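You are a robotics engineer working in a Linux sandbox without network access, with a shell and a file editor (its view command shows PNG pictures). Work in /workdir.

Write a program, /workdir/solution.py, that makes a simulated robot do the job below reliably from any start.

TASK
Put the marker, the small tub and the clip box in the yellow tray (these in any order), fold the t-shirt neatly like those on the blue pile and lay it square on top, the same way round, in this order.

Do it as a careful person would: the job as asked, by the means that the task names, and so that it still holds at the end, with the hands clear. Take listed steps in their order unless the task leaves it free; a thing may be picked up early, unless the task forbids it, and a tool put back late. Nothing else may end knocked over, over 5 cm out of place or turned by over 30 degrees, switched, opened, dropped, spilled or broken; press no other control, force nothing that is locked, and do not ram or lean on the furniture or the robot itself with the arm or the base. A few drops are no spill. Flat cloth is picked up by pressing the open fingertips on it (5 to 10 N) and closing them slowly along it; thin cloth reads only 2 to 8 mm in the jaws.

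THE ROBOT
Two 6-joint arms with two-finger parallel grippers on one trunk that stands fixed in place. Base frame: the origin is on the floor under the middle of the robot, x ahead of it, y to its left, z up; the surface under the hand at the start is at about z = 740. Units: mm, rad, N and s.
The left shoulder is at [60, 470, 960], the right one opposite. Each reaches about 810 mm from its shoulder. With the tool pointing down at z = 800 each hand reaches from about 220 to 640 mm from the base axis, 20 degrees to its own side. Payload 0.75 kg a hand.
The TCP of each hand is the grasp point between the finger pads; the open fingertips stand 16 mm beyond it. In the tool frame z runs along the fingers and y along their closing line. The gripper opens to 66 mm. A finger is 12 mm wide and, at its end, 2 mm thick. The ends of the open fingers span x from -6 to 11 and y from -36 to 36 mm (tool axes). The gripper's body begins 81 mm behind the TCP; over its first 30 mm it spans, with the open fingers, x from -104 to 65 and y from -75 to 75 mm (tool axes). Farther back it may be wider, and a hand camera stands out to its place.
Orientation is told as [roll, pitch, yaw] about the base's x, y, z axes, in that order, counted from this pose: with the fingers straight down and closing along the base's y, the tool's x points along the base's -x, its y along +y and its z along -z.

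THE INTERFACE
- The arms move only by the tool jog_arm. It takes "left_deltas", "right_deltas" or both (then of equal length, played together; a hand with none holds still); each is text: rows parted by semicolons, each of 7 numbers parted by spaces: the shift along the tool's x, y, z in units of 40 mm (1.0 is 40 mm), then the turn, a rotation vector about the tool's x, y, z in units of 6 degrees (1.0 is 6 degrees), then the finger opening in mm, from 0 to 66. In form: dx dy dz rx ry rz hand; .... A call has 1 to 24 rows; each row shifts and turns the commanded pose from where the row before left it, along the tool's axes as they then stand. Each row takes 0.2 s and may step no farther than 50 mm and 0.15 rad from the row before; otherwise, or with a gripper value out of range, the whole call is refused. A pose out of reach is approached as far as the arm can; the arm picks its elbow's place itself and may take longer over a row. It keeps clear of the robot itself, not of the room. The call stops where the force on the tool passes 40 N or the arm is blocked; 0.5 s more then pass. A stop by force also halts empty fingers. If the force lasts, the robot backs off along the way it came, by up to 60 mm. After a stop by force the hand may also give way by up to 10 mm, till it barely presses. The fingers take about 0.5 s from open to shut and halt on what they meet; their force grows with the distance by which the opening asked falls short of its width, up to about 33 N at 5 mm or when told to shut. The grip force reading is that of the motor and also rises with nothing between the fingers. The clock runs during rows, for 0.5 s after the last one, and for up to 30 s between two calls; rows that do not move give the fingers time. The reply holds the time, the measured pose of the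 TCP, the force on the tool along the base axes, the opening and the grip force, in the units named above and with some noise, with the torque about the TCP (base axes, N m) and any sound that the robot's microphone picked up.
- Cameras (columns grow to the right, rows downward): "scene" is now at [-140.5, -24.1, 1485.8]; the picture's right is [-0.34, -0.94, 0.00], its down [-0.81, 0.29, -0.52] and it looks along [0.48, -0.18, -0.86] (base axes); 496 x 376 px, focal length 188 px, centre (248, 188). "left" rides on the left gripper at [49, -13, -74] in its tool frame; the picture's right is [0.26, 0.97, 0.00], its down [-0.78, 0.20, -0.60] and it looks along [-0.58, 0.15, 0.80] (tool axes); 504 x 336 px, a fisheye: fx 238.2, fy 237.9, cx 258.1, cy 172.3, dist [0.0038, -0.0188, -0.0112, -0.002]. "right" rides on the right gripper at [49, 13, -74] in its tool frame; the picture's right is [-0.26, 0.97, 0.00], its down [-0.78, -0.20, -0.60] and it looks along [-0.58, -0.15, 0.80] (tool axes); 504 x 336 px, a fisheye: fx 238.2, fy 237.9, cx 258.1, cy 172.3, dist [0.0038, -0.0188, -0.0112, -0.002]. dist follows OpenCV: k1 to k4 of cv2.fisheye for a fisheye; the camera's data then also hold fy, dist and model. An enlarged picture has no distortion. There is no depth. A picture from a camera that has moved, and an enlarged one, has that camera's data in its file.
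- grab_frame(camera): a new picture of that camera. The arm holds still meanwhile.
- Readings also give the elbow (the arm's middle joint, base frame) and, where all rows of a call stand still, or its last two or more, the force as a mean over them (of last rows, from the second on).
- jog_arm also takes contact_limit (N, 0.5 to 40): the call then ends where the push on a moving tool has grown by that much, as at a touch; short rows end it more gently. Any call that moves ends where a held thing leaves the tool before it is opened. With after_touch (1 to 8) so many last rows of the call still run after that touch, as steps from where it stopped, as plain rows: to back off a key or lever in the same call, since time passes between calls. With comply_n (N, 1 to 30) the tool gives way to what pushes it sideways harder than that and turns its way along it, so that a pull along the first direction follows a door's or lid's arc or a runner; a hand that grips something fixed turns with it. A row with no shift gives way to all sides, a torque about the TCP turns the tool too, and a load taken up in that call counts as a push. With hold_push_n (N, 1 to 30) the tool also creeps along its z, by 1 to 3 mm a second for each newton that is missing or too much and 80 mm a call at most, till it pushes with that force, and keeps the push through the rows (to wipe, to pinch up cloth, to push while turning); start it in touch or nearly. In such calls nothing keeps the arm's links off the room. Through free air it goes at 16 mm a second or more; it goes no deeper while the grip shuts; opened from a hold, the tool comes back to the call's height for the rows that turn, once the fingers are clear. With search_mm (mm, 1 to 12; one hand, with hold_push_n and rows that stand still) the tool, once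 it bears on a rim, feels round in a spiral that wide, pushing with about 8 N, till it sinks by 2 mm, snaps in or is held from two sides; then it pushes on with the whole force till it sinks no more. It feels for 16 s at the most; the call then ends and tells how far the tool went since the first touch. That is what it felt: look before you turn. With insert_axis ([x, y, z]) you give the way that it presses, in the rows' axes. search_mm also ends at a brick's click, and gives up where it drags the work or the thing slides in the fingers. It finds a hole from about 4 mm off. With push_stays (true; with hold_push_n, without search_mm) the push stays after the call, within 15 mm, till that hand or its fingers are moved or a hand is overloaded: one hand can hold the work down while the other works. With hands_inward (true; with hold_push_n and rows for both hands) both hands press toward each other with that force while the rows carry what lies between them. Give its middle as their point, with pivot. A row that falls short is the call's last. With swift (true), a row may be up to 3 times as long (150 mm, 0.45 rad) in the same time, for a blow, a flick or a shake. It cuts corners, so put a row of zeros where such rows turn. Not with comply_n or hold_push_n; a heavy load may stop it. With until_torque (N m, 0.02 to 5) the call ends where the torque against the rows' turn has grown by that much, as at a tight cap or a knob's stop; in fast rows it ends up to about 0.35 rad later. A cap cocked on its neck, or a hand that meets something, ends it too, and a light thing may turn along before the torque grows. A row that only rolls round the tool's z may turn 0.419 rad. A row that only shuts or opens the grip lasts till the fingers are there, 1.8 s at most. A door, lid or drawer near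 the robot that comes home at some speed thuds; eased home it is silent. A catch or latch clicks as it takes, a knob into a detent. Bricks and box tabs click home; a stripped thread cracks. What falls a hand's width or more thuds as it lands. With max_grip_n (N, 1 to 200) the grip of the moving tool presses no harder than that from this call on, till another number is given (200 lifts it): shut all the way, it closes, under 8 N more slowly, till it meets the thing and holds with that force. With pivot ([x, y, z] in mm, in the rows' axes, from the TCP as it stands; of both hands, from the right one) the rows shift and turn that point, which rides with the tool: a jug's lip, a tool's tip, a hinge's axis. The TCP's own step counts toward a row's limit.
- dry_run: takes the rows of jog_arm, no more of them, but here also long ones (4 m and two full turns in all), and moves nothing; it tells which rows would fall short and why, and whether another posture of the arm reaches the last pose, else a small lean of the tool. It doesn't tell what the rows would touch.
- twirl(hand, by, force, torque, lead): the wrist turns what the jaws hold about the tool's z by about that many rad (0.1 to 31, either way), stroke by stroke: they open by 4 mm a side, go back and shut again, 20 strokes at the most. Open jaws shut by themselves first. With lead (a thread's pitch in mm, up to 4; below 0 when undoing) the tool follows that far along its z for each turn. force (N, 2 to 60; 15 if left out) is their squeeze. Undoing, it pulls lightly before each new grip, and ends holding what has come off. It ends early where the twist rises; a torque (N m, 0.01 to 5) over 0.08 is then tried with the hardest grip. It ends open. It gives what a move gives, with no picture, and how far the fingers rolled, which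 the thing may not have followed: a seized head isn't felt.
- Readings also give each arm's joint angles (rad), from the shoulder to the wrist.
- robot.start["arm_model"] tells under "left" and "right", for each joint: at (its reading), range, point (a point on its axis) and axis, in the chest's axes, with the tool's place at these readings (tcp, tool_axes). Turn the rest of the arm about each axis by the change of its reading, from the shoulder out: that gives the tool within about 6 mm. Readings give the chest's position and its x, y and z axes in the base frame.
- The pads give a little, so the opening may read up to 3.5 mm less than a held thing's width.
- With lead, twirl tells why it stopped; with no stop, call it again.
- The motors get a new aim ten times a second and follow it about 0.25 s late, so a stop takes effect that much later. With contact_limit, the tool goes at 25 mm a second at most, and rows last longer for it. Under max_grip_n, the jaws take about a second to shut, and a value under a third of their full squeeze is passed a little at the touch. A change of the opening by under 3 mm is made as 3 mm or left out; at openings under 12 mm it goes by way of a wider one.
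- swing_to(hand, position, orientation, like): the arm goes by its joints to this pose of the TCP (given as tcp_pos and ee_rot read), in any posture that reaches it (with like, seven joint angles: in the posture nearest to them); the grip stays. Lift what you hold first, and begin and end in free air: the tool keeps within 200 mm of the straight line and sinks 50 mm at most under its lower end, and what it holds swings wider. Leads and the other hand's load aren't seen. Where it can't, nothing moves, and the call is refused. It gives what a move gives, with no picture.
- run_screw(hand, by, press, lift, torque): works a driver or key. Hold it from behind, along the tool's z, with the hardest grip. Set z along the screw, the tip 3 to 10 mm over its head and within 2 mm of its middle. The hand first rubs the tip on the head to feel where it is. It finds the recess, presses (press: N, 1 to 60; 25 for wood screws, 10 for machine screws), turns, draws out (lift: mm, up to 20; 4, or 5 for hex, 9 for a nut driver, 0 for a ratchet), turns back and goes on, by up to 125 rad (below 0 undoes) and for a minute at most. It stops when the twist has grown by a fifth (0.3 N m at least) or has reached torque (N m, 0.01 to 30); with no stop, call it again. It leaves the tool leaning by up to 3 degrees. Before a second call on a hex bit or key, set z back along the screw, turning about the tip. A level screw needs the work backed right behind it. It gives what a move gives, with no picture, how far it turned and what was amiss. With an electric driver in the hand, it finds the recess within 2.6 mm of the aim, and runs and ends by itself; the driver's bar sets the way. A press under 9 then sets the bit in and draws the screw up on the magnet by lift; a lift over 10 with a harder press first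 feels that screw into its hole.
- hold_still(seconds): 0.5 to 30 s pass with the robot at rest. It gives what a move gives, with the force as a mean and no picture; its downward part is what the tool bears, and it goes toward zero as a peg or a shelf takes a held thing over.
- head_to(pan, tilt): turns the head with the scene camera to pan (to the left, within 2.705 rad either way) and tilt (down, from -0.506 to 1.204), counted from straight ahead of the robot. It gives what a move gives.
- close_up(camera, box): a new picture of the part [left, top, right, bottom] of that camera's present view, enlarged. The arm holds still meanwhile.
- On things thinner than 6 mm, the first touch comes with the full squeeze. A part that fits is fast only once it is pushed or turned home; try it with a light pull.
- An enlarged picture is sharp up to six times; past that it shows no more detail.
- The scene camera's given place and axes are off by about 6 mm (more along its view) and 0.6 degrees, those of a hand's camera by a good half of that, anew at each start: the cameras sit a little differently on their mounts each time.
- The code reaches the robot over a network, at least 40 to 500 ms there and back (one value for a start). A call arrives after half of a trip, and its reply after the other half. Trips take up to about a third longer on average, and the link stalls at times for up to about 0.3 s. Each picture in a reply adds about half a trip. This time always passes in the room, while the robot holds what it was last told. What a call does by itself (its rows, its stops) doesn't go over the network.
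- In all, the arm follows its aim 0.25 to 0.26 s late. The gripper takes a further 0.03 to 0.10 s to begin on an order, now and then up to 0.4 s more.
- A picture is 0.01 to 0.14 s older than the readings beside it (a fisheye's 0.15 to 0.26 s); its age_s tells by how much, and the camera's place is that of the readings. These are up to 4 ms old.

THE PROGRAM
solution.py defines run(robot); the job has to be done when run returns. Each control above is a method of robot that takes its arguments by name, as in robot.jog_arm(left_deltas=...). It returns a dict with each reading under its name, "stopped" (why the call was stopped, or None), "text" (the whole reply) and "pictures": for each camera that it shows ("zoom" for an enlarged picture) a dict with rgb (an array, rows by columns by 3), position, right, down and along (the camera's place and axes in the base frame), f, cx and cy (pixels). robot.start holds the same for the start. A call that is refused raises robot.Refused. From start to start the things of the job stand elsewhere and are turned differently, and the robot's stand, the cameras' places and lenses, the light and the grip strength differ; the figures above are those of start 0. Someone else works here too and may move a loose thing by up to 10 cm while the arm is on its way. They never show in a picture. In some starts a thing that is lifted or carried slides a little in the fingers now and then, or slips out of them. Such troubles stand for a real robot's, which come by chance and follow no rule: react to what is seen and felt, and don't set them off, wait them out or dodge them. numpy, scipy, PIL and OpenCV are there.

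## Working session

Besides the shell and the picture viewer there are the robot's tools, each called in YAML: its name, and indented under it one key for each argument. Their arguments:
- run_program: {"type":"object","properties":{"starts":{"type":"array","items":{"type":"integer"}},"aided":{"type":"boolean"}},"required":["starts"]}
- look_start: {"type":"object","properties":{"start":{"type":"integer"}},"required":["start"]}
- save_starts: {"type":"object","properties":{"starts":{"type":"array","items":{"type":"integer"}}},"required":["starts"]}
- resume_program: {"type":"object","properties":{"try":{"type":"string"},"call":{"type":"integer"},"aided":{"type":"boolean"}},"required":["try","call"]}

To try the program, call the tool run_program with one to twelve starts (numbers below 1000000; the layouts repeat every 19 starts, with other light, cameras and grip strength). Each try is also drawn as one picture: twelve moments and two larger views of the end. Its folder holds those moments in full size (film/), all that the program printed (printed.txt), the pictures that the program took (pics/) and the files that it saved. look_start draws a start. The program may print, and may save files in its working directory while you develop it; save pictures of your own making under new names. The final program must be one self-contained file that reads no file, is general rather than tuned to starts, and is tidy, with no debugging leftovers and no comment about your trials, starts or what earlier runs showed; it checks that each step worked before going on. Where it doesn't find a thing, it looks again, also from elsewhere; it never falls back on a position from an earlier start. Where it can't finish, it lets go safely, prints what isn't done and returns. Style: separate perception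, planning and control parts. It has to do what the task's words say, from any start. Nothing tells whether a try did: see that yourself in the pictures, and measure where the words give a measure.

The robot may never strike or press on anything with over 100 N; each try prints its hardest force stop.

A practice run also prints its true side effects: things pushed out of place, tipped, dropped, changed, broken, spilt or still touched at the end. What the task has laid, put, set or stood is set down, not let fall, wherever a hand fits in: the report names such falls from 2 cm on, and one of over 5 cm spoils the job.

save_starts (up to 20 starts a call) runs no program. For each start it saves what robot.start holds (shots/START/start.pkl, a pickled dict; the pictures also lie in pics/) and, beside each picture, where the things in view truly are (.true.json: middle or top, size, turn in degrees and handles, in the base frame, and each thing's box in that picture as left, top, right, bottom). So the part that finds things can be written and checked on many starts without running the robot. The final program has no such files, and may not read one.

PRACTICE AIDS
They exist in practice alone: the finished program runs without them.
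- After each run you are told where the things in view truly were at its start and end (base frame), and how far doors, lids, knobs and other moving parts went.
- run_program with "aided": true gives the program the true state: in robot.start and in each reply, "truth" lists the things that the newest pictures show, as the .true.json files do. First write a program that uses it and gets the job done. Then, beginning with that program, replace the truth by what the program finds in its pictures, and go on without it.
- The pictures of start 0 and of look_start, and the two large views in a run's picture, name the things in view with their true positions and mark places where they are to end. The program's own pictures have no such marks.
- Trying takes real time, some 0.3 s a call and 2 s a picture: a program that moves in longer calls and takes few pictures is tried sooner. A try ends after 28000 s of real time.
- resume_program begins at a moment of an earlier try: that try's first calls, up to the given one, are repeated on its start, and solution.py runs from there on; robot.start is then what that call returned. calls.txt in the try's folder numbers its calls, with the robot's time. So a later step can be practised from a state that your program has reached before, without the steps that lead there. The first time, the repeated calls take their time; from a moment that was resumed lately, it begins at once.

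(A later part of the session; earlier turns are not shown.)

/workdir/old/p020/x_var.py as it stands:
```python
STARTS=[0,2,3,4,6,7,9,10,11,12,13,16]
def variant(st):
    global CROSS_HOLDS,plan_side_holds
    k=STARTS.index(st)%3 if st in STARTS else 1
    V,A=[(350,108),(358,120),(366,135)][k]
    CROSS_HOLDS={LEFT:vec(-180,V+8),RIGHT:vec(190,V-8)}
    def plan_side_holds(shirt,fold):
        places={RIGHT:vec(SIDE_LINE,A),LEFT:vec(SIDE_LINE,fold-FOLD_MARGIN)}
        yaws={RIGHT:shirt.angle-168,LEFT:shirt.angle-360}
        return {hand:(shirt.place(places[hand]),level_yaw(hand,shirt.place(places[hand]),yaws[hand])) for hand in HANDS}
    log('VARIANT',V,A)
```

```bash
cd /workdir; cat p/c2_shirt.py p/d_ctl.py
```

```text
# ---------------------------------------------------------------- planning: the shirt and the pile
#
# The shirt is shaken out by a sleeve and a corner of its hem.  Lifted by a line across its middle and drawn over
# the table's edge, it comes to lie with its lower half underneath.  Lifted once more, by a line along one side,
# it is laid on the pile to and fro, which puts both sides and sleeves underneath.  Both hands are needed for
# that, so the pile is drawn between them and pushed back afterwards.

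HOLD_DIRECTIONS = {LEFT: 134.0, RIGHT: 188.0}
CROSS_HOLDS = {LEFT: vec(-180, 364), RIGHT: vec(190, 356)}
SIDE_LINES = {LEFT: 136.0, RIGHT: 128.0}
LAYING_YAWS = {LEFT: -360.0, RIGHT: -183.0}
HEM_MARGIN, FOLD_MARGIN = 25.0, 32.0
PILE_BETWEEN = Frame((428, -147), -14)


def carrying(holds, stations):
    """Way points for hands that hold cloth at holds, each (place, yaw) in a frame that passes through
    the stations (origin, angle, height)."""
    return {hand: [(at(Frame(origin, angle).place(place), height), angle + yaw, UPRIGHT) for origin, angle, height in stations]
            for hand, (place, yaw) in holds.items()}


def plan_shaking(holds):
    """Lifts the shirt clear of the table, lowers it behind the table's front edge and draws it over that."""
    span = {hand: (vec(SIDE[hand] * 262, 0), 0) for hand in HANDS}
    lift = carrying(span, [((480, -80), 0, 680)])
    lift[LEFT].insert(0, (at(holds[LEFT][0] + (10, 45), 210), holds[LEFT][1]))
    lift[RIGHT].insert(0, (at(holds[RIGHT][0] + (15, 0), 210), 0))
    lower = carrying(span, [((x, 70), 0, height) for x, height in ((300, 560), (205, 540), (215, 260), (300, 100))])
    draw = {LEFT: [(at((715, 326), 100), 0), (at((728, 326), 35), 0)],
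            RIGHT: [(at((663, -187), 70), 0), (at((687, -187), 20), 0)]}
    return lift, lower, draw


def plan_cross_holds(shirt):
    """Where the open shirt is taken across its middle, well clear of the table's front edge."""
    holds = {}
    for hand, (u, v) in CROSS_HOLDS.items():
        xy = shirt.place((u, v))
        xy = xy + shirt.axes[0] * max(TABLE_FRONT + 32 - xy[0], 0) / shirt.axes[0, 0]
        holds[hand] = xy, level_yaw(hand, xy, shirt.angle - 90)
    return holds


def plan_cross_fold(holds):
    """Turns the hanging shirt to face the robot, lowers it behind the table's front edge and draws it over that."""
    middle = np.mean([xy for xy, _ in holds.values()], 0)
    line = Frame(middle, heading(holds[RIGHT][0] - holds[LEFT][0]) % 360 - 90)
    grips = {hand: (line.local(xy), yaw - line.angle) for hand, (xy, yaw) in holds.items()}
    y = 40 + abs(grips[RIGHT][0][0])
    turn = [(middle + (15, 0), line.angle, 200), ((440, 100), 125, 440), ((330, y), 175, 450), ((240, y), 180, 440)]
    draw = [((x, y), 180, height) for x, height in ((215, 400), (215, 270), (300, 140), (530, 80), (590, 28))]
    return carrying(grips, turn), carrying(grips, draw)


def plan_side_holds(shirt, fold):
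    """Where the side of the cross-folded shirt is taken: near the fold, and just within the hidden hem."""
    hem = 2 * fold - SHIRT_LENGTH
    levels = {RIGHT: np.clip(hem + HEM_MARGIN, 80, 150), LEFT: fold - FOLD_MARGIN}
    yaws = {RIGHT: shirt.angle - 168, LEFT: shirt.angle - 360}
    places = {hand: shirt.place((SIDE_LINES[hand], levels[hand])) for hand in HANDS}
    return {hand: (xy, level_yaw(hand, xy, yaws[hand])) for hand, xy in places.items()}


class Laying:
    """The ways of the hands that hold the side of the cross-folded shirt."""

    def __init__(self, shirt, fold, holds, pile):
        self.shirt, self.pile = shirt, pile
        self.middle = np.mean([shirt.local(xy) for xy, _ in holds.values()], 0)
        self.grips = {hand: ((shirt.local(xy) - self.middle) * 1.02, LAYING_YAWS[hand]) for hand, (xy, _) in holds.items()}
        self.level = self.middle[1] - fold / 2 - 10

    def over_pile(self, paths):
        """paths: for each hand (u, height) over the pile."""
        return {hand: [(at(self.pile.place(self.grips[hand][0] + (u, self.level)), PILE_HEIGHT + height),
                        self.pile.angle + 360 + self.grips[hand][1], UPRIGHT) for u, height in path] for hand, path in paths.items()}

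    def turn(self):
        """Turns the hanging shirt the pile's way round."""
        return carrying(self.grips, [(self.shirt.place(self.middle) + (0, 40), 200, 300), ((460, 110), 240, 520), ((450, 60), 290, 590),
                                     (self.pile.place((100, self.level)), self.pile.angle + 360, PILE_HEIGHT + 540)])


def plan_push(pile, home, longest):
    """One stroke of two fingertips against the pile's left side: their way points, and where the pile should end.
    They hold only within some degrees of square, so the pile is steered by where along its side they push."""
    grip_angle, gyration = 14.0, 160.0
    way = home.origin - pile.origin
    bearing = heading(way) + 90
    if norm(way) > 270:
        length, turn = min(norm(way) - 170, longest), bearing - pile.angle
    else:
        length, turn = norm(way), np.clip(home.angle - pile.angle, *(2 * (bearing - pile.angle + vec(-1, 1) * grip_angle)))
    turn = np.clip(turn, -0.2 * length, 0.2 * length)
    drift = np.radians(np.clip(bearing - pile.angle - turn / 2, -grip_angle, grip_angle))
    contact = vec(PILE_HALF, np.clip(PILE_HALF * np.tan(drift) + gyration ** 2 * np.radians(turn) / length, -130, 130))
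    poses, count = [pile], 6
    for _ in range(count):
        step = Frame(poses[-1].origin, poses[-1].angle + turn / count / 2).place(-length / count * vec(np.cos(drift), np.sin(drift)))
        poses.append(Frame(step, poses[-1].angle + turn / count))
    return [pose.moved(contact) for pose in poses], poses[-1]


# ---------------------------------------------------------------- control: the body

class Arm:
    """What one hand aims at, and the command that was last sent for it."""

    def __init__(self, hand):
        self.hand = hand
        self.tip, self.axes, self.yaw, self.tilt = None, None, 0.0, UPRIGHT
        self.opening = OPEN
        self.sent = None
        self.trim = (np.zeros(3), np.eye(3))


class Body:
    """Moves the hands to true places and takes pictures with true cameras."""

    ROW_TIME = 0.2
    HEAD = (-0.15, 0.85)

    def __init__(self, robot):
        self.robot, self.state = robot, robot.start
        self.calibration = Calibration()
        self.arms = {hand: Arm(hand) for hand in HANDS}
        self.scene = None
        for hand in HANDS:
            self.adopt(hand)

    # readings

    def reading(self, hand):
        axes = Rotation.from_euler('xyz', self.state[hand + '_ee_rot']).as_matrix() @ TOOL_DOWN
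        return vec(*self.state[hand + '_tcp_pos']), axes

    def pose(self, hand):
        """The true fingertips and tool axes."""
        tcp, axes = self.reading(hand)
        matrix, shift = self.calibration.tool_error(hand, tcp, axes)
        return matrix @ (tcp + TCP_TO_TIP * axes[:, 2]) + shift, matrix @ axes

    def tip(self, hand):
        return self.pose(hand)[0]

    def width(self, hand):
        return self.state[hand + '_gripper_width']

    # pictures

    def look(self, centre, radius):
        """An enlarged scene picture of the table round centre."""
        if self.scene is None:
            self.state = self.robot.head_to(pan=self.HEAD[0], tilt=self.HEAD[1])
            self.scene = Camera(self.robot.grab_frame(camera='scene')['pictures']['scene'])
        point = centre if len(centre) == 3 else at(centre)
        size = vec(*self.scene.rgb.shape[1::-1])
        half = np.minimum(self.scene.focal[0] * radius / self.scene.local(point)[2] * size / size[0], size / 2)
        middle = np.clip(self.scene.project(point), half, size - half)
        reply = self.robot.close_up(camera='scene', box=[int(v) for v in (*(middle - half), *(middle + half))])
        return Camera(reply['pictures']['zoom']).remounted(self.calibration.scene)

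    def survey(self):
        return [self.look((560, y), 380) for y in (300, -100, -480, -780)]

    def look_from(self, hand):
        camera = Camera(self.robot.grab_frame(camera=hand)['pictures'][hand]).remounted(self.calibration.mount[hand])
        return camera.carried(*self.calibration.tool_error(hand, *self.reading(hand)))

    # motion

    def command(self, hand, tip, axes):
        """The pose to send, so that the soft arm comes to rest with its fingertips at tip."""
        tcp = tip - TCP_TO_TIP * axes[:, 2]
        matrix, shift = self.calibration.tool_error(hand, tcp, axes)
        sag = 0.02 * max(norm(tcp[:2] - SHOULDER[hand][:2]) - 280, 0)
        trim = self.arms[hand].trim
        return matrix.T @ (tcp - shift) + vec(0, 0, sag) + trim[0], trim[1] @ matrix.T @ axes

    def adopt(self, hand, turned=True):
        """Takes the place where the hand has got to as its aim and its command."""
        arm = self.arms[hand]
        tcp, axes = self.reading(hand)
        arm.tip, true_axes = self.pose(hand)
        arm.sent = (tcp, axes if turned else arm.sent[1])
        arm.trim = (np.zeros(3), np.eye(3) if turned else arm.trim[1])
        if turned:
            fingers = true_axes[:, 2]
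            arm.axes, arm.tilt = true_axes, unit(fingers[:2]) * heading((-fingers[2], norm(fingers[:2])))
            arm.yaw += spin_of(tool_axes(arm.yaw, arm.tilt).T @ true_axes) @ vec(0, 0, -1)

    def send(self, rows, **options):
        """rows: for each hand a list of (tcp, axes, opening).  Tells whether all of them ran."""
        short = set()
        for first in range(0, len(next(iter(rows.values()))), 24):
            texts, turning = {}, {}
            for hand, track in rows.items():
                arm, lines = self.arms[hand], []
                turning[hand] = norm(spin_of(arm.sent[1].T @ track[first:first + 24][-1][1])) > 2
                for tcp, axes, opening in track[first:first + 24]:
                    step = arm.sent[1].T @ (tcp - arm.sent[0]) / 40, spin_of(arm.sent[1].T @ axes) / 6
                    lines.append(' '.join(f'{v:.5f}' for v in (*step[0], *step[1], opening)))
                    arm.sent, arm.opening = (tcp, axes), opening
                texts[hand + '_deltas'] = ';'.join(lines)
            self.state = self.robot.jog_arm(**texts, **options)
            if self.state['stopped']:
                for hand in rows:
                    self.adopt(hand, turning[hand] or 'measured' in self.state['stopped'])
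                return False
            short |= {hand for hand in rows if f'{hand} hand out of reach' in self.state['text']}
        if 'hold_push_n' not in options:
            self.resync(short)
        return True

    def move(self, paths, speed=240.0, opening=None, **options):
        """paths: for each hand equally many way points (tip, yaw, tilt); yaw and tilt may be left out."""
        swift = speed > 245 and not options
        longest, widest = (145.0, 25.0) if swift else (48.0, 8.3)
        rows = {hand: [] for hand in paths}
        for points in zip(*paths.values()):
            last = {hand: rows[hand][-1] if rows[hand] else self.arms[hand].sent for hand in paths}
            legs = {hand: self.leg(hand, last[hand], *point) for hand, point in zip(paths, points)}
            count = int(np.ceil(max(leg[0] for leg in legs.values()) / (speed * self.ROW_TIME) + 1e-6))
            while True:
                tracks = {hand: [leg[1](k / count) for k in range(1, count + 1)] for hand, leg in legs.items()}
                excess = 0.0
                for hand, track in tracks.items():
                    poses = [last[hand]] + track
                    for a, b in zip(poses, poses[1:]):
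                        excess = max(excess, norm(b[0] - a[0]) / longest, norm(spin_of(a[1].T @ b[1])) / widest)
                if excess <= 1:
                    break
                if count > 200:
                    raise Failure('no smooth path for the hands')
                count = int(np.ceil(count * excess))
            for hand, track in tracks.items():
                rows[hand] += [(*pose, self.arms[hand].opening if opening is None else opening) for pose in track]
        return self.send(rows, **(dict(swift=True) if swift else options))

    def leg(self, hand, last, tip, yaw=None, tilt=None):
        """Makes the way point the hand's aim; gives the way's length and the command along it."""
        arm = self.arms[hand]
        start = vec(*arm.tip, arm.yaw, *arm.tilt)
        end = vec(*tip, arm.yaw if yaw is None else yaw, *(arm.tilt if tilt is None else tilt))
        tcp, axes = self.command(hand, arm.tip, tool_pose(hand, arm.tip, arm.yaw, arm.tilt))
        leftover = last[0] - tcp, spin_of(last[1] @ axes.T)

        def along(part):
            now = start + (end - start) * part
            tcp, axes = self.command(hand, now[:3], tool_pose(hand, now[:3], now[3], now[4:]))
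            return tcp + leftover[0] * (1 - part), spin(leftover[1] * (1 - part)) @ axes

        arm.tip, arm.yaw, arm.tilt = end[:3], end[3], end[4:]
        arm.axes = tool_pose(hand, arm.tip, arm.yaw, arm.tilt)
        return norm(end[:3] - start[:3]), along

    def shift(self, hands, by, **options):
        return self.move({hand: [(self.arms[hand].tip + by,)] for hand in hands}, **options)

    def settle(self, hands, within=3.0, tries=2):
        """Trims the commands until the hands stand where they aim."""
        for _ in range(tries):
            off = []
            for hand in hands:
                arm = self.arms[hand]
                tip, axes = self.pose(hand)
                turn = spin_of(arm.axes @ axes.T)
                if norm(arm.tip - tip) > within or norm(turn) > 0.5 * within:
                    arm.trim = (limited(arm.trim[0] + arm.tip - tip, 30),
                                spin(limited(spin_of(spin(turn) @ arm.trim[1]), 4)))
                    off.append(hand)
            if not off:
                return
            self.shift(off, np.zeros(3))

    def resync(self, hands, posture=None):
        """Sends the pose anew as a whole, since pressing or falling short leaves the robot's own command unknown."""
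        for hand in hands:
            tcp, axes = self.arms[hand].sent
            orientation = Rotation.from_matrix(axes @ TOOL_DOWN).as_euler('xyz')
            try:
                self.state = self.robot.swing_to(hand=hand, position=tcp.tolist(), orientation=orientation.tolist(),
                                                 like=posture or self.state[hand + '_joint angles'])
            except self.robot.Refused:
                self.adopt(hand)

    def swing(self, hand, tip, yaw):
        """Goes by the joints, into the posture with the elbow up and the forearm unrolled."""
        arm = self.arms[hand]
        arm.tip, arm.yaw, arm.tilt, arm.trim = tip, yaw, UPRIGHT, (np.zeros(3), np.eye(3))
        arm.axes = tool_pose(hand, tip, yaw)
        arm.sent = self.command(hand, tip, arm.axes)
        self.resync([hand], [float(-SIDE[hand] * np.radians(azimuth(hand, tip))), 0.0, 0.0, 1.4, 0.0, 1.6, 0.0])

    def fingers(self, hands, openings, **options):
        """Rows that stand still, one for each opening."""
        done = self.send({hand: [(*self.arms[hand].sent, float(w)) for w in openings] for hand in hands}, **options)
        if done and 'hold_push_n' in options:
            for hand in hands:
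                self.adopt(hand, turned=False)
        return done

    def down(self, hands):
        """Straight down, in the tools' axes."""
        return unit(sum(self.arms[hand].axes.T @ vec(0, 0, -1) for hand in hands)).tolist()

    # hands out of the way, calibration

    def park(self, aside=()):
        """Takes the hands out of the camera's way; those named go beside the trunk."""
        rests = {hand: (vec(130, 720 * SIDE[hand], 1070), 50 * SIDE[hand]) if hand in aside
                 else (vec(340, 480 * SIDE[hand], 980), 0) for hand in HANDS}
        away = {hand: [(*rest, UPRIGHT)] for hand, rest in rests.items() if norm(self.tip(hand) - rest[0]) > 40}
        if away:
            self.move(away, speed=600)
        for hand in away:
            if norm(self.tip(hand) - rests[hand][0]) > 60:
                self.swing(hand, *rests[hand])

    def calibrate(self):
        """Looks at the table with all three cameras; the stands are (x, y, z, yaw, lean) of the left hand."""
        stands = [(350, 400, 985, 0, 0), (550, 300, 985, 50, 0), (550, 300, 985, -70, 0), (570, 170, 985, -35, 25),
                  (330, 150, 985, -30, 0), (450, 300, 940, 0, -20), (650, 400, 965, 0, 20)]
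        for hand in HANDS:
            self.swing(hand, vec(130, 720 * SIDE[hand], 1070), 50 * SIDE[hand])
        views, shots = self.survey(), []
        for lower in (0, 40):
            for x, y, z, yaw, lean in stands:
                tips = {hand: vec(x, y * SIDE[hand], z - lower) for hand in HANDS}
                self.move({hand: [(tip, yaw * SIDE[hand], lean * toward(azimuth(hand, tip)))] for hand, tip in tips.items()}, speed=400)
                self.fingers(HANDS, [OPEN] * 2)
                shots += [(hand, *self.reading(hand), self.look_from(hand)) for hand in HANDS]
            if self.calibration.solve(views, shots):
                return self.park()
        raise Failure('the cameras do not agree on where the table is')
```

```bash
cd /workdir; cat p/e_steps.py p/x_var.py
```

```text
# ---------------------------------------------------------------- control: the tray and the small things

class Tidying:
    """Fills the tray, and slides it out of the shirt's way and back."""

    def __init__(self, body):
        self.body = body
        self.home = None

    def find(self, kind, near=(520, 180), radius=450):
        """Looks with the scene camera, then with the hands out of its way, then with the left hand's camera."""
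        body = self.body
        frame = locate(kind, body.look(near, radius))
        if frame:
            return frame
        body.shift([LEFT], vec(0, 0, max(TABLE + 150 - body.tip(LEFT)[2], 0)))
        body.park(aside=[LEFT])
        for xy in ((480, 200), (700, 380), (650, -50)):
            frame = frame or locate(kind, body.look(xy, 400))
        for xy in ((420, 250), (600, 300), (600, 100), (420, 50)):
            if not frame:
                body.move({LEFT: [(at(xy, 260), -30, UPRIGHT)]}, speed=400)
                frame = locate(kind, body.look_from(LEFT))
        if not frame:
            raise Failure(f'the {kind.name} is not to be seen')
        return frame

    def hover(self, item, frame, others):
        """Follows the thing from above until it has lain still for two looks; gives the grasp."""
        body, still = self.body, 0
        grasp = plan_grasp(item, frame, others)
        body.move({LEFT: [grasp.above(160)]}, speed=500, opening=item.opening)
        for _ in range(12):
            body.move({LEFT: [grasp.above(80)]})
            body.settle([LEFT], within=4)
            seen = locate(item.kind, body.look_from(LEFT)) or self.find(item.kind)
            still = still + 1 if seen.near(frame, 4 if still else 10, 180 if item.kind is TUB else 8, 180) else 0
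            if not still:
                grasp = plan_grasp(item, seen, others)
            else:
                grasp = replace(grasp, xy=grasp.xy + seen.origin - frame.origin)
            frame = seen
            if still == 2:
                return grasp
        raise Failure(f'the {item.kind.name} does not lie still')

    def holds(self, item):
        return abs(self.body.width(LEFT) - item.width) < 7

    def put_in(self, item, frame, others):
        """One try; whether it worked shows at the next look."""
        body = self.body
        grasp = self.hover(item, frame, others)
        if body.move({LEFT: [grasp.above(55), grasp.above(item.height)]}, speed=100):
            body.fingers([LEFT], [0], max_grip_n=15)
        height = body.tip(LEFT)[2] - TABLE
        if self.holds(item) and body.move({LEFT: [grasp.above(height + 80)]}, speed=150):
            goal = grasp
            with suppress(Failure):
                goal = plan_set_down(item, grasp, self.find(TRAY))
            if self.holds(item) and body.move({LEFT: [goal.above(height + 75)]}, speed=200) and self.holds(item):
                body.move({LEFT: [goal.above(height + 40)]})
                body.settle([LEFT])
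                body.move({LEFT: [goal.above(height + TRAY_FLOOR - 2)]}, speed=60)
        self.release()

    def release(self):
        body = self.body
        body.fingers([LEFT], [min(body.width(LEFT) + 14, OPEN)] * 2)
        arm = body.arms[LEFT]
        body.move({LEFT: [(arm.tip - 25 * arm.axes[:, 2],), (at(arm.tip - 25 * arm.axes[:, 2], 140),)]})
        body.park()

    def fill(self):
        for rounds_left in range(7, -1, -1):
            camera = self.body.look((520, 180), 450)
            places = {kind: locate(kind, camera) or self.find(kind) for kind in (TRAY, TUB, BOX, MARKER)}
            outside = [item for item in ITEMS if not lies_in(places[TRAY], item.kind, places[item.kind])]
            if not outside:
                return
            if rounds_left:
                frame = places.pop(outside[0].kind)
                self.put_in(outside[0], frame, places.items())
        raise Failure(f'the {outside[0].kind.name} could not be put in the tray')

    def slide(self, goal):
        """Takes the tray by its left wall and slides it to the goal."""
        body = self.body
        for tries_left in range(4, -1, -1):
            tray = self.find(TRAY, self.find(TRAY).origin, 250)
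            if tray.near(goal, 12, 5, 180):
                return
            if not tries_left:
                raise Failure('the tray does not go to its place')
            yaw = wrap(tray.angle - 45, 180) + 45
            handle = Frame(tray.origin, yaw).place(TRAY_HANDLE)
            body.move({LEFT: [(at(handle, 130), yaw, UPRIGHT)]}, speed=400, opening=30)
            body.move({LEFT: [(at(handle, 60),)]})
            body.settle([LEFT])
            if body.move({LEFT: [(at(handle, 12),)]}, speed=100):
                body.fingers([LEFT], [0], max_grip_n=200)
                if 1 < body.width(LEFT) < 7:
                    body.move({LEFT: [(at(goal.place(TRAY_HANDLE), 14), goal.angle)]}, speed=120)
                    body.settle([LEFT], within=5, tries=1)
            self.release()

    def clear_away(self):
        self.home = self.find(TRAY)
        self.slide(TRAY_ASIDE)

    def put_back(self):
        if not self.home:
            return
        way = np.linspace(TRAY_ASIDE.origin, self.home.origin, 30)
        if is_blue(TABLE_MAP.view([self.body.look((520, 180), 450)]))[tuple(TABLE_MAP.cell(way).T[::-1].astype(int))].sum() > 2:
            raise Failure('the t-shirt lies in its way')
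        self.slide(self.home)


# ---------------------------------------------------------------- control: the pile

class Pile:
    """Keeps track of the pile by the print on top of it, draws it between the hands and pushes it back."""

    def __init__(self, body):
        self.body = body
        self.home = self.frame = None
        self.print_height, self.from_print = PILE_HEIGHT - 5, ((0, PILE_LENGTH / 2), 0.0)

    def prints(self, cameras):
        return find_prints(TABLE_MAP, TABLE_MAP.view(cameras, TABLE + self.print_height))

    def candidates(self, cameras):
        frames = [frame.moved(*self.from_print) for frame in self.prints(cameras)]
        return [frame for frame in frames if abs(wrap(frame.angle)) < 60]

    def find(self, near=None):
        """The pile's frame, with its origin in the middle."""
        body = self.body
        body.park(aside=[RIGHT] if near is None or near[1] < -400 else [])
        found = [] if near is None else self.candidates([body.look(near, 320)])
        if not found:
            body.park(aside=HANDS)
            found = self.candidates(body.survey())
        if not found:
            raise Failure('the pile is not to be seen')
        self.frame = min(found, key=lambda frame: frame.origin[1])
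        self.home = self.home or self.frame
        return self.frame

    def covered_by(self, shirt, height):
        """From now on the pile is known by the print of the shirt that lies on it."""
        self.print_height, self.from_print = height, (shirt.local(self.frame.origin), self.frame.angle - shirt.angle)

    def footprint(self, margin):
        return np.all(abs(self.frame.local(TABLE_MAP.xy)) < vec(PILE_HALF, PILE_LENGTH / 2) + margin, -1)

    def draw(self, goal, grips):
        """Presses the fingertips on its top at grips (u, v) and moves them."""
        body, hands = self.body, list(grips)
        places = {hand: self.frame.place(grip) for hand, grip in grips.items()}
        yaws = {hand: azimuth(hand, xy) if len(hands) > 1 else 20 for hand, xy in places.items()}
        body.move({hand: [(at(xy, 170), yaws[hand], level_tilt(hand, at(xy, PILE_HEIGHT), yaws[hand])[0])]
                   for hand, xy in places.items()}, speed=500, opening=20 if len(hands) > 1 else OPEN)
        body.move({hand: [(at(xy, PILE_HEIGHT + 26),)] for hand, xy in places.items()})
        body.settle(hands)
        body.move({hand: [(at(xy, PILE_HEIGHT - 1),)] for hand, xy in places.items()}, speed=100)
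        body.fingers(hands, [body.arms[hands[0]].opening] * 4, hold_push_n=8, insert_axis=body.down(hands))
        if all(abs(body.tip(hand)[2] - TABLE - PILE_HEIGHT) < 12 for hand in hands):
            body.move({hand: [(at(goal.place(grip), body.arms[hand].tip[2] - TABLE), yaws[hand] + goal.angle - self.frame.angle)]
                       for hand, grip in grips.items()}, speed=120, hold_push_n=8, insert_axis=body.down(hands))
        for hand in hands:
            body.adopt(hand, turned=False)
        body.shift(hands, vec(0, 0, 120))
        body.resync(hands)

    def fetch(self):
        self.find(self.frame.origin)
        for tries in range(5):
            if self.frame.near(PILE_BETWEEN, *((15, 4) if tries < 2 else (25, 8))):
                return
            if tries < 4:
                within_reach = self.frame.near(PILE_BETWEEN, 70, 45)
                self.draw(PILE_BETWEEN, {LEFT: (90, 110), RIGHT: (-60, -70)} if within_reach else {RIGHT: (106, 45)})
                self.find(PILE_BETWEEN.origin)
        raise Failure('the pile does not come between the hands')

    def push(self, hand, path):
        body = self.body

        def pose(frame, back, height):
            return at(frame.place((back, 0)), height), frame.angle - 90, -28 * frame.axes[0]

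        body.move({hand: [pose(path[0], 50, 180)]}, speed=500, opening=OPEN)
        body.move({hand: [pose(path[0], 42, 45)]})
        body.settle([hand], within=4)
        if body.move({hand: [pose(path[0], 40, 10)]}, speed=100):
            body.settle([hand], tries=1)
            body.move({hand: [pose(frame, 2, 10) for frame in path]}, speed=110)
        arm = body.arms[hand]
        body.move({hand: [(arm.tip + vec(*path[-1].axes[0] * 30, 8),), (arm.tip + vec(*path[-1].axes[0] * 45, 180),)]})

    def put_back(self):
        if not self.home:
            return
        self.find(self.frame.origin)
        for _ in range(6):
            left_of_home = self.home.local(self.frame.origin)[0]
            if left_of_home < 12:
                break
            hand = LEFT if self.frame.origin[1] > -215 else RIGHT
            path, end = plan_push(self.frame, self.home, self.frame.origin[1] + 270 if hand == LEFT else 1000)
            self.push(hand, path)
            self.find(end.origin)
        if not self.frame.near(self.home, 40, 22):
            raise Failure('the pile is not back in its place')


# ---------------------------------------------------------------- control: the shirt

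class Folding:
    """Shakes the shirt out, folds it across and lays it on the pile."""

    def __init__(self, body, pile):
        self.body, self.pile = body, pile

    def see(self, height, angle=None):
        """The cloth, and the shirt's frame if it lies face up and smooth with its collar toward about that angle."""
        body = self.body
        body.park()
        rgb = TABLE_MAP.view([body.look((500, y), 420) for y in (-300, 250)], TABLE + height)
        cloth = Cloth(TABLE_MAP, rgb, self.pile.footprint(25))
        for rough in find_prints(TABLE_MAP, rgb) if angle else []:
            if abs(wrap(rough.angle - angle)) < 35:
                shirt, share = cloth.fit(NECK, Frame(rough.origin, angle + wrap(rough.angle - angle)))
                if share > 0.5:
                    return cloth, shirt
        return cloth, None

    def pinch(self, holds, enough, onward=None, clear=28):
        """Pinches the cloth up at holds (xy, yaw).  A hand that gets less than enough between its fingers tries again,
        by onward farther on.  Gives the holds as they were taken."""
        body, holds, hands = self.body, dict(holds), list(holds)
        opening, push = 56, 10
        body.move({hand: [(at(xy, 130), yaw, level_tilt(hand, at(xy), yaw)[0])] for hand, (xy, yaw) in holds.items()},
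                  speed=500, opening=opening)
        for tries_left in (2, 1, 0):
            body.move({hand: [(at(holds[hand][0], clear),)] for hand in hands}, opening=opening)
            body.settle(hands)
            body.move({hand: [(at(holds[hand][0], 2),)] for hand in hands}, speed=100)
            pressing = dict(hold_push_n=push, insert_axis=body.down(hands))
            for _ in range(3):
                before = {hand: body.tip(hand)[2] for hand in hands}
                body.fingers(hands, [opening] * 3, **pressing)
                if all(body.state[hand + '_force'][2] > 0.6 * push or before[hand] - body.tip(hand)[2] < 1.5 for hand in hands):
                    break
            body.fingers(hands, [0, 0], max_grip_n=200, **pressing)
            body.shift(hands, vec(0, 0, 55), speed=80)
            body.resync(hands)
            hands = [hand for hand in hands if body.width(hand) < enough[hand]]
            if not hands or not tries_left:
                break
            opening, push = 62, 12
            body.fingers(hands, [opening] * 2)
            for hand in hands:
                holds[hand] = holds[hand][0] + (onward or {}).get(hand, 0), holds[hand][1]
        self.check_hold()
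        return holds

    def check_hold(self):
        if min(self.body.width(hand) for hand in HANDS) < 1.2:
            raise Mishap('the t-shirt is not in both hands')

    def carry(self, paths, speed):
        done = self.body.move(paths, speed=speed)
        self.check_hold()
        if not done:
            raise Mishap('the hands were stopped with the t-shirt')

    def let_go(self, opening, away=(0, 0)):
        body = self.body
        body.fingers(HANDS, [opening] * 2)
        body.move({hand: [(body.arms[hand].tip + vec(*away, 50),), (body.arms[hand].tip + vec(*away, 70) * 2,)] for hand in HANDS},
                  speed=200)

    def put_down(self):
        """Lays whatever the hands still hold on the table."""
        body = self.body
        for hand in HANDS:
            if body.width(hand) < 1.2:
                body.fingers([hand], [40])
                body.shift([hand], vec(0, 0, max(TABLE + 200 - body.tip(hand)[2], 0)))
        holding = [hand for hand in HANDS if body.arms[hand].opening == 0]
        if holding:
            middle = np.mean([body.tip(hand) for hand in holding], 0)
            body.shift(holding, vec(np.clip(middle[0], 450, 520) - middle[0], 0, 0))
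            floor = 90 if self.pile.frame and self.pile.frame.origin[1] > -450 else 40
            body.shift(holding, vec(0, 0, TABLE + floor - min(body.tip(hand)[2] for hand in holding)), speed=150)
            body.fingers(holding, [40] * 2)
            body.shift(holding, vec(0, 0, 140))

    def shake_out(self):
        cloth, _ = self.see(4)
        holds = {hand: cloth.outermost_hold(HOLD_DIRECTIONS[hand], 56) for hand in HANDS}
        holds = self.pinch({hand: (xy, level_yaw(hand, xy, yaw - 180)) for hand, (xy, yaw) in holds.items()},
                           {LEFT: 1.5, RIGHT: 1.5}, clear=35)
        for paths, speed in zip(plan_shaking(holds), (400, 240, 240)):
            self.carry(paths, speed)
        self.let_go(40, (-8, 0))
        cloth, shirt = self.see(4, 100)
        if not shirt or np.median(cloth.end(shirt, [(u, 100) for u in (-75, 0, 75)], (0, 1))) < SHIRT_LENGTH - 170:
            raise Mishap('the t-shirt does not lie open')
        return shirt

    def fold_across(self, shirt):
        turn, draw = plan_cross_fold(self.pinch(plan_cross_holds(shirt), {LEFT: 2.8, RIGHT: 2.8}))
        self.carry(turn, 220)
        self.body.fingers(HANDS, [0] * 2)
        self.carry(draw, 170)
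        self.let_go(22)
        self.see_folded()

    def see_folded(self):
        """The frame of the cross-folded shirt and its length."""
        cloth, shirt = self.see(12, 180)
        if shirt:
            fold = 200 + np.median(cloth.end(shirt, [(u, 200) for u in range(-100, 101, 25)], (0, 1)))
            if abs(fold - PILE_LENGTH) < 50:
                return shirt, fold
        raise Mishap('the t-shirt is not folded across')

    def lay_on_pile(self):
        body, pile = self.body, self.pile
        shirt, fold = self.see_folded()
        holds = self.pinch(plan_side_holds(shirt, fold), {LEFT: 2.6, RIGHT: 5.0}, {RIGHT: 18 * shirt.axes[1]})
        turn, lay = plan_laying(shirt, fold, holds, pile.frame)
        self.carry(turn, 200)
        body.fingers(HANDS, [0] * 3)
        self.carry(lay, 155)
        self.let_go(22, 10 * pile.frame.axes[0])
        body.park()
        height = PILE_HEIGHT + 20
        rgb = TABLE_MAP.view([body.look(at(pile.frame.origin, height), 320)], TABLE + height)
        for laid in find_prints(TABLE_MAP, rgb):
            pile.covered_by(laid, height)
            if pile.frame.near(laid.moved((0, PILE_LENGTH / 2)), 30, 10):
                return
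        raise Failure('the t-shirt does not lie square on the pile')

    def run(self):
        for tries_left in (2, 1, 0):
            try:
                self.fold_across(self.shake_out())
                break
            except Mishap:
                if not tries_left:
                    raise
                self.put_down()
        self.pile.fetch()
        self.lay_on_pile()


# ---------------------------------------------------------------- control: the job

def run(robot):
    body = Body(robot)
    tidying, pile = Tidying(body), Pile(body)
    folding = Folding(body, pile)

    def attempt(what, *steps):
        try:
            for step in steps:
                step()
            return True
        except (Failure, robot.Refused) as trouble:
            print(f'Not done: {what} ({trouble}).')
            with suppress(Failure, robot.Refused):
                folding.put_down()
                body.park()
            return False

    if attempt('the three things are not all in the tray, and the t-shirt is not folded', body.calibrate, tidying.fill):
        attempt('the t-shirt is not folded neatly on the pile', pile.find, tidying.clear_away, folding.run)
        attempt('the pile is not where it stood', pile.put_back)
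        attempt('the filled tray is not where it stood', tidying.put_back, tidying.fill)
STARTS=[0,2,3,4,6,7,9,10,11,12,13,16]
K=[0]
def variant(st): K[0]=STARTS.index(st) if st in STARTS else 0
BACK=[(-120,165),(-70,130),(15,85),(90,52),(121,32)]
def both(f,a,b): return {RIGHT:f(a),LEFT:f(b)}
PATHS={
 'N':{RIGHT:[(88,502),(60,478),(-75,345),(-150,272),(-150,180),(-100,135),(10,85),(90,52),(121,32)],
      LEFT:[(70,502),(30,478),(-125,345),(-178,275),(-158,180),(-102,135),(10,85),(90,52),(121,32)]},
 'D270':both(lambda u:[(80,470),(-50,290),(u,270),(-160,215)]+BACK,-225,-210),
 'D230':both(lambda u:[(80,470),(-20,250),(u,230),(-170,200)]+BACK,-255,-230),
 'D310':both(lambda u:[(80,470),(-40,320),(u,310),(-170,250),(-135,180)]+BACK[1:],-200,-190),
 'H270':both(lambda u:[(80,470),(-50,290),(u,270),(-150,245),(-100,195),(0,115),(90,55),(121,32)],-225,-210)}
def reachable(path,lay):
    out=[]
    for u,h in path:
        while True:
            tip=lay.over_pile({LEFT:[(u,h)]})[LEFT][0][0]
            if norm(tip-SHOULDER[LEFT])<797: break
            u+=3
        out.append((u,h))
    return out
def lay_on_pile(self):
    body, pile = self.body, self.pile
    shirt, fold = self.see_folded()
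    holds = self.pinch(plan_side_holds(shirt, fold), {LEFT: 2.6, RIGHT: 5.0}, {RIGHT: 18 * shirt.axes[1]})
    lay=Laying(shirt,fold,holds,pile.frame); log('PILEFRAME',show(pile.frame))
    self.carry(lay.turn(), 200)
    body.look(at(pile.frame.origin,50),320)
    names=list(PATHS); k=K[0]%5
    for i,n in enumerate(names[k:]+names[:k]):
        if i: self.carry(lay.over_pile({h:[(60,230),(100,540)] for h in HANDS}),220)
        body.fingers(HANDS,[0]*3)
        P=dict(PATHS[n]); P[LEFT]=reachable(P[LEFT],lay); log('LAY',n,P[LEFT])
        self.carry(lay.over_pile(P),155)
        body.look(at(pile.frame.origin,50),320); save('lay'+n,LOOKS[-1])
    self.let_go(22, 10 * pile.frame.axes[0])
    body.park()
    height = PILE_HEIGHT + 20
    rgb = TABLE_MAP.view([body.look(at(pile.frame.origin, height), 320)], TABLE + height)
    for laid in find_prints(TABLE_MAP, rgb): pile.covered_by(laid, height)
Folding.lay_on_pile=lay_on_pile
trace(Folding,'lay_on_pile')
```

```bash
cd /workdir; cat p/x_dbg.py; cat tmp/dp.py; cat tmp/fin.py tmp/lays.py tmp/cross.py; cat ms.py meas.py
```

```text
import time, pickle, os
IDS={0: [354.1, 222.8, 1072.1, 329.2, -130.4, 1048.8], 1: [305.0, 737.0, 983.3, 329.9, -128.7, 998.6], 2: [450.2, 300.6, 998.9, 283.9, -59.3, 1045.0], 3: [367.2, 200.7, 1031.5, 277.9, -83.5, 1074.4], 4: [417.5, 282.0, 1011.6, 330.4, -127.6, 1036.7], 5: [369.7, 194.3, 1008.8, 335.3, -113.4, 996.2], 6: [356.6, 218.8, 1002.2, 281.6, -70.2, 1080.9], 7: [385.3, 249.2, 1050.6, 282.7, -64.9, 1040.4], 8: [260.1, 128.5, 1080.5, 341.7, -92.0, 995.2], 9: [378.4, 177.3, 1003.9, 341.7, -93.5, 1040.7], 10: [356.9, 217.4, 1002.0, 279.7, -76.4, 1082.1], 11: [301.1, 187.9, 1089.4, 337.8, -105.3, 1031.4], 12: [359.2, 214.0, 1019.8, 341.0, -95.0, 1002.4], 13: [307.2, 177.3, 1090.3, 282.4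, -65.7, 1086.2], 14: [358.5, 216.1, 993.2, 344.2, -82.5, 996.6], 15: [362.2, 208.7, 1004.9, 335.0, -114.7, 1001.7], 16: [406.9, 212.5, 993.4, 343.2, -87.0, 1009.6], 17: [354.7, 221.9, 1019.4, 278.6, -80.2, 1084.8], 18: [300.9, 744.0, 1068.7, 333.3, -119.1, 985.3]}
import builtins
_LOG=open('log.txt','w'); _T0=time.time(); _N=[0]
np.set_printoptions(precision=1,suppress=True,linewidth=200)
def log(*a): builtins.print(*a,file=_LOG,flush=True)
def start_id(robot):
    v=np.array(robot.start['left_tcp_pos']+robot.start['right_tcp_pos'])
    return min(IDS,key=lambda i:np.linalg.norm(v-IDS[i]))
_send=Body.send
def _logged(s,rows,**o):
    ok=_send(s,rows,**o); r=s.state
    ex=[l for l in r['text'].split('\n') if 'reach' in l or 'sound' in l or 'heard' in l]
    log(f"  #{s.robot.n} t={r['t']:.1f} r={time.time()-_T0:.0f} n={len(next(iter(rows.values())))}",{k:v for k,v in o.items()},*[f"{h[0].upper()}{s.tip(h).round()} e{(s.tip(h)-s.arms[h].tip).round()} a{spin_of(s.pose(h)[1]@s.arms[h].axes.T).round()} F{np.round(r[h+'_force'])} w{s.width(h)}" for h in rows],r['stopped'] or '',*ex)
    return ok
Body.send=_logged
class Spy:
    def __init__(s,r): s.r=r; s.truth=r.start.get('truth'); s.n=0
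    def __getattr__(s,k):
        f=getattr(s.r,k)
        if k in('start','Refused'): return f
        def g(**kw):
            s.n+=1; o=f(**kw)
            if k in('grab_frame','close_up'): s.truth=o.get('truth')
            return o
        return g
_init=Body.__init__
Body.__init__=lambda s,r:_init(s,Spy(r))
def truth(b,name,key='centre'):
    for t in b.robot.truth or []:
        if t['name']==name and key in t: return t
def save(name,obj):
    _N[0]+=1; fn=f'm{_N[0]:02d}_{name}'
    if isinstance(obj,np.ndarray): cv2.imwrite(fn+'.png',obj[:,:,::-1])
    else: pickle.dump(obj,open(fn+'.pkl','wb'))
def note(b,name):
    log('##',name,'call',b.robot.n,'t',b.state['t'],'real',round(time.time()-_T0))
def show(x):
    if isinstance(x,Frame): return f'F({x.origin[0]:.0f},{x.origin[1]:.0f};{x.angle:.1f})'
    if isinstance(x,(tuple,list)): return '('+', '.join(map(show,x))+')'
    if isinstance(x,dict): return '{'+', '.join(f'{k}:{show(v)}' for k,v in x.items())+'}'
    if isinstance(x,(Kind,)): return x.name
    if isinstance(x,Item): return x.kind.name
    if isinstance(x,float): return f'{x:.1f}'
    return str(x)[:90]
def trace(cls,name,after=None,args=True):
    f=getattr(cls,name)
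    def g(s,*a,**k):
        b=getattr(s,'body',s); note(b,f'{cls.__name__}.{name} '+(show(a) if args else ''))
        try: o=f(s,*a,**k)
        except Exception as e:
            log('!!',cls.__name__,name,repr(e)); raise
        log('=>',name,show(o))
        if after: after(s,b,o,*a)
        return o
    setattr(cls,name,g)
_look=Body.look; LOOKS=[]
def _keep(s,c,r):
    cam=_look(s,c,r); LOOKS.append(dict(cam=cam.__dict__,truth=s.robot.truth)); return cam
Body.look=_keep
def piles(b):
    P=sorted([t for t in b.robot.truth or [] if t['name'].startswith('folded')],key=lambda t:-t['centre'][2])
    log('PILE',[(t['centre'],t['yaw']+90) for t in P])
def _seen(s,b,o,*a):
    save('see',LOOKS[-2:]); 
    if DRAW: save('top',WIDE.view([as_cam(l) for l in LOOKS[-2:]],TABLE+a[0]))
def as_cam(l):
    c=object.__new__(Camera); c.__dict__.update(l['cam']); return c
WIDE=Map((170,940),(-640,560),1.5); DRAW=True
def _piled(s,b,o,*a): piles(b); save('pile',LOOKS[-1])
trace(Body,'calibrate',lambda s,b,o:save('cal',(b.calibration.scene,b.calibration.arm,b.calibration.mount)))
for n in 'find hover fill slide'.split(): trace(Tidying,n)
trace(Tidying,'put_in',args=False)
trace(Pile,'find',_piled)
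for n in 'draw push put_back'.split(): trace(Pile,n)
trace(Folding,'see',_seen)
for n in 'pinch shake_out fold_across see_folded put_down lay_on_pile'.split(): trace(Folding,n)
_covered=Pile.covered_by
def _cov(s,shirt,h):
    save('final',LOOKS[-1]); log('LAID',show(shirt),'print in pile frame',s.frame.local(shirt.origin)+vec(0,186),round(shirt.angle-s.frame.angle,1)); _covered(s,shirt,h)
Pile.covered_by=_cov
_run=run
def run(robot):
    if 'variant' in globals(): variant(start_id(robot))
    _run(robot); log('END',round(time.time()-_T0))
import sys; sys.path.insert(0,'.')
from meas import *
exec(open('p/c_plan.py').read())
def joints(hand,tip,axes):
    f=axes[...,2]; wrist=tip-216*f; D,sh,fa=arm_angles(hand,wrist)
    a5=np.cross(fa,f); a5/=norm(a5)[...,None]+1e-9
    off=(wrist-SHOULDER[hand])[...,:2]; off=off/norm(off)[...,None]
    across=np.stack([-off[...,1],off[...,0],0*off[...,0]],-1)
    ang=lambda a,b:np.degrees(np.arccos(np.clip((a*b).sum(-1),-1,1)))
    return D,sh,ang(a5,across),ang(fa,f),ang(a5,axes[...,1]),wrist,wrist-300*fa
ROLL,PITCH=[a.ravel() for a in np.meshgrid(np.arange(-100,101,5.),np.arange(-60,61,5.))]
STEP=(ROLL[:,None]-ROLL)**2+(PITCH[:,None]-PITCH)**2
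def plan(holds,stations,wr=0.1,up=0.3,bias=0,stretch=1.02):
    mid=np.mean([xy for xy,_ in holds.values()],0); S=np.array([(*mid,0,55)]+[(*o,a,h) for o,a,h in stations],float)
    P=[S[0]]
    for a,b in zip(S,S[1:]):
        n=int(np.ceil((norm((b-a)[[0,1,3]])+abs(b[2]-a[2])*2.5)/60)); P+=[a+(b-a)*k/n for k in range(1,n+1)]
    out={}
    for hand,(xy,yaw) in holds.items():
        R0=tool_axes(yaw,level_tilt(hand,at(xy),yaw)[0]); d=vec(*unit(xy-mid),0); n=np.cross(d,(0,0,1))
        C=spin(np.outer(ROLL,d))@spin(np.outer(PITCH,n))@R0
        tot=STEP[np.argmin(abs(ROLL)+abs(PITCH))]*1.; back=[]; info=[]
        for x,y,a,h in P:
            Z=spin(vec(0,0,a)); tip=at((x,y),h)+Z@vec(*(xy-mid)*stretch,0); A=Z@C
            D,sh,j4,j5,j6,w,e=joints(hand,tip,A); tilt=np.degrees(np.arccos(-A[:,2,2]))
            pen=np.maximum(D-594,0)+200*np.maximum(sh-1.15,0)+np.maximum(j4-95,0)+np.maximum(25-j5,0)+np.maximum(j5-118,0)+np.maximum(j6-160,0)+np.maximum(tilt-45-.5*max(h-20,0),0)
            p=PITCH-bias
            c=300*pen+wr*ROLL**2+np.where(p>0,up,1)*p**2
            M=tot[:,None]+STEP*2; back.append(M.argmin(0)); tot=M.min(0)+c; info.append((tip,A,D,sh,j4,j5,j6,w,e,pen))
        k=tot.argmin(); rows=[]
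        for b,i in zip(back[::-1],info[::-1]):
            rows.append((i[0],ROLL[k],PITCH[k],*[v[k] for v in i[1:]])); k=b[k]
        out[hand]=rows[::-1]
    def seg(a,b): return np.linspace(a,b,12)
    for p,l,r in zip(P,out[LEFT],out[RIGHT]):
        def body(q):
            tip,A,w,e=q[0],q[3],q[9],q[10]
            pts=[(x,45) for x in seg(w,e)]+[(x,45) for x in seg(w,tip-100*A[:,2])]+[(tip-112*A[:,2]+A[:,0]*x+A[:,1]*y,22) for x in(-85,-20,45) for y in(-55,0,55)]
            return np.array([x for x,_ in pts]),np.array([r for _,r in pts])
        (a,ra),(b,rb)=body(l),body(r); gap=(norm(a[:,None]-b)-ra[:,None]-rb).min()
        print(p.round().astype(int),'gap %3d'%gap,*['| %s roll %4d pitch %3d D%3d sh%.2f j4 %3d j5 %3d j6 %3d pen %d'%(q[0].round().astype(int),q[1],q[2],*q[4:9],q[11]) for q in(l,r)])
if __name__=='__main__':
    pile=Frame((428,-147),-14)
    holds={LEFT:(vec(585,95),-178),RIGHT:(vec(312,88),10)}
    print({h:level_tilt(h,at(xy),y) for h,(xy,y) in holds.items()})
    T=165
    st=[((450,130),10,250),((430,100),50,430),((380,40),100,445),((400,20),140,445)]+[(pile.place((u,22)),T,39+h) for u,h in [(110,400),(-60,330),(-170,300),(-150,240),(-125,180),(-70,130),(15,85),(90,52),(121,32)]]
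    plan(holds,st)
    print()
    holds={LEFT:(vec(652,88),-11.6),RIGHT:(vec(277,74),3.4)}
    print({h:level_tilt(h,at(xy),y) for h,(xy,y) in holds.items()})
    y=225;T=88
    plan(holds,[((480,81),0,200),((440,100),33,440),((330,y),83,450),((240,y),T,440)]+[((x,y),T,h) for x,h in ((215, 400), (215, 270), (300, 140), (530, 80), (590, 28))],stretch=1)
import sys; sys.path.insert(0,'.')
from meas import *
# fin.py RUN [starts]
run=sys.argv[1]
ds=sorted(glob.glob(f'runs/{run}*'),key=lambda d:int(re.findall(r'start(\d+)',d)[0]))
if len(sys.argv)>2: ds=[d for d in ds if re.findall(r'start(\d+)',d)[0] in sys.argv[2].split(',')]
ims=[];lab=[]
for d in ds:
    s=re.findall(r'start(\d+)',d)[0]
    f=glob.glob(d+'/m*_final.pkl')
    if not f: continue
    c,T=cam(f[-1]); P=[t for t in T if t['name'].startswith('folded')]
    t=[t for t in T if t['name']=='work t-shirt'][0]
    if P:
        p=max(P,key=lambda t:t['centre'][2])
        if p['centre'][2]<760: print('only bottom')
    else:
        last=[x for x in sorted(glob.glob(d+'/m*_pile.pkl')) if x<f[-1]][-1]
        p=max([t for t in cam(last)[1] if t['name'].startswith('folded')],key=lambda t:t['centre'][2])
    fr=Frame(p['centre'][:2],p['yaw']+90); fr=Frame(fr.place((0,-186)),fr.angle)
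    print(s,'top',t['top_z']-779,'corners',fr.local(t['corners']).round().tolist(),'own',fr.local(t['own_corners']).round().tolist())
    ims.append(box(framed(c,fr,792))); lab.append(s)
print(t)
cv2.imwrite('tmp/b.png',sheet(ims,4,lab))
import sys; sys.path.insert(0,'.')
from meas import *
# lays.py RUN starts
run=sys.argv[1]
ds=sorted(glob.glob(f'runs/{run}*'),key=lambda d:int(re.findall(r'start(\d+)',d)[0]))
if len(sys.argv)>2: ds=[d for d in ds if re.findall(r'start(\d+)',d)[0] in sys.argv[2].split(',')]
ims=[];lab=[]; N=int(sys.argv[3]) if len(sys.argv)>3 else 6
for d in ds:
    s=re.findall(r'start(\d+)',d)[0]
    F=sorted(glob.glob(d+'/m*_lay*.pkl'))+glob.glob(d+'/m*_final.pkl')[-1:]
    if not F: continue
    last=[x for x in sorted(glob.glob(d+'/m*_pile.pkl')) if x<F[0]][-1]
    p=max([t for t in cam(last)[1] if t['name'].startswith('folded')],key=lambda t:t['centre'][2])
    fr=Frame(p['centre'][:2],p['yaw']+90); fr=Frame(fr.place((0,-186)),fr.angle)
    for f in F:
        c,T=cam(f); t=[t for t in T if t['name']=='work t-shirt'][0]; n=f.split('_')[-1][:-4]
        print(s,n,'top',t['top_z']-779,'corners',fr.local(t['corners']).round().astype(int).tolist(),'own',fr.local(t['own_corners']).round().astype(int).tolist())
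        kw=dict(U=(215,-215),V=(-50,430),s=1.35)
        ims.append(box(np.clip(framed(c,fr,795,**kw)*1.3,0,255).astype(np.uint8),**kw)); lab.append(s+' '+n)
    while len(ims)%N: ims.append(ims[-1]*0); lab.append('')
cv2.imwrite('tmp/b.png',sheet(ims,N,lab))
import sys; sys.path.insert(0,'.')
from meas import *
run=sys.argv[1]
ds=sorted(glob.glob(f'runs/{run}*'),key=lambda d:int(re.findall(r'start(\d+)',d)[0]))
if len(sys.argv)>2: ds=[d for d in ds if re.findall(r'start(\d+)',d)[0] in sys.argv[2].split(',')]
def ascam(l):
    c=object.__new__(Camera); c.__dict__.update(l['cam']); return c
A=[];B=[];la=[];lb=[]
for d in ds:
    s=re.findall(r'start(\d+)',d)[0]
    F=sorted(glob.glob(d+'/m*_see.pkl'))
    if len(F)<3: continue
    for f,out,lab,grid,z in ((F[1],A,la,Map((170,800),(-300,560),1.75),744),(F[2],B,lb,Map((170,700),(-160,560),1.45),750)):
        L=pickle.load(open(f,'rb')); out.append(grid.view([ascam(l) for l in L],z)[:,:,::-1].copy()); lab.append(s)
        t=[t for t in L[-1]['truth'] if t['name']=='work t-shirt'][0]
        if out is B: print(s,t['top_z']-740,t['own_corners'])
cv2.imwrite('tmp/a.png',sheet(A,4,la)); cv2.imwrite('tmp/b.png',sheet(B,4,lb))
import sys,glob,cv2,re,numpy as np
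from viz import sheet
# ms.py RUN pattern[,pattern] cols [out] [starts]
ds=sorted(glob.glob(f'runs/{sys.argv[1]}*'),key=lambda d:int(re.findall(r'start(\d+)',d)[0]))
if len(sys.argv)>5: ds=[d for d in ds if re.findall(r'start(\d+)',d)[0] in sys.argv[5].split(',')]
cols=int(sys.argv[3]); ims=[];lab=[]
for d in ds:
    fs=sorted(f for p in sys.argv[2].split(',') for f in glob.glob(f'{d}/**/m??_*{p}*.png',recursive=True))
    for f in fs:
        im=cv2.imread(f)
        if 'top_' in f and im.shape[:2]==(514,720):
            o=im.copy()
            for x in range(200,940,100): r=int((940-x)/1.5); cv2.line(o,(0,r),(720,r),(0,0,255),1); cv2.putText(im,str(x),(0,r-2),0,.5,(0,0,255),1)
            for y in range(-600,440,100): r=int((440-y)/1.5); cv2.line(o,(r,0),(r,514),(0,0,255),1); cv2.putText(im,str(y),(r+2,14),0,.5,(0,0,255),1)
            im=cv2.addWeighted(o,.2,im,.8,0)
        s=1500/cols/im.shape[1]; ims.append(cv2.resize(im,None,fx=s,fy=s,interpolation=cv2.INTER_AREA if s<1 else cv2.INTER_CUBIC)); lab.append(re.findall(r'start(\d+)',d)[0]+' '+f.split('/')[-1][1:-4])
cv2.imwrite(sys.argv[4] if len(sys.argv)>4 else 'tmp/a.png',sheet(ims,cols,lab))
import sys,glob,pickle,cv2,re,numpy as np
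from viz import sheet
g={'__name__':'builtins'}
for f in 'a_base b_see b1_things b2_cloth'.split(): exec(open(f'p/{f}.py').read(),g)
globals().update(g)
def cam(f):
    d=pickle.load(open(f,'rb')); c=object.__new__(Camera); c.__dict__.update(d['cam']); return c,d['truth']
def framed(c,fr,z,U=(230,-230),V=(-70,440),s=1.):
    uv=np.stack(np.meshgrid(np.arange(U[0],U[1],-s),np.arange(V[0],V[1],s)),-1)
    xy=fr.place(uv); px=c.project(np.dstack([xy,np.full(xy.shape[:2],z)])).astype(np.float32)-.5
    return cv2.remap(c.rgb,px,None,cv2.INTER_CUBIC)[:,:,::-1].copy()
def box(im,U=(230,-230),V=(-70,440),s=1.):
    o=im.copy()
    for d,col in ((0,(0,255,0)),(25,(0,0,255)),(-25,(0,0,255))):
        cv2.rectangle(o,(int((U[0]-143-d)/s),int((-d-V[0])/s)),(int((U[0]+143+d)/s),int((372+d-V[0])/s)),col,1)
    return cv2.addWeighted(o,.6,im,.4,0)
from viz import load
def zooms(d):
    cal=pickle.load(open(glob.glob(d+'/m01_cal.pkl')[0],'rb'))
    ts=[float(l.split()[1]) for l in open(d+'/calls.txt') if 'close_up' in l]
    fs=sorted(glob.glob(d+'/pics/*zoom.png'))
    assert len(ts)==len(fs),(len(ts),len(fs))
    return [(t,(lambda f=f:Camera(load(f)).remounted(cal[0]))) for t,f in zip(ts,fs)]
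```

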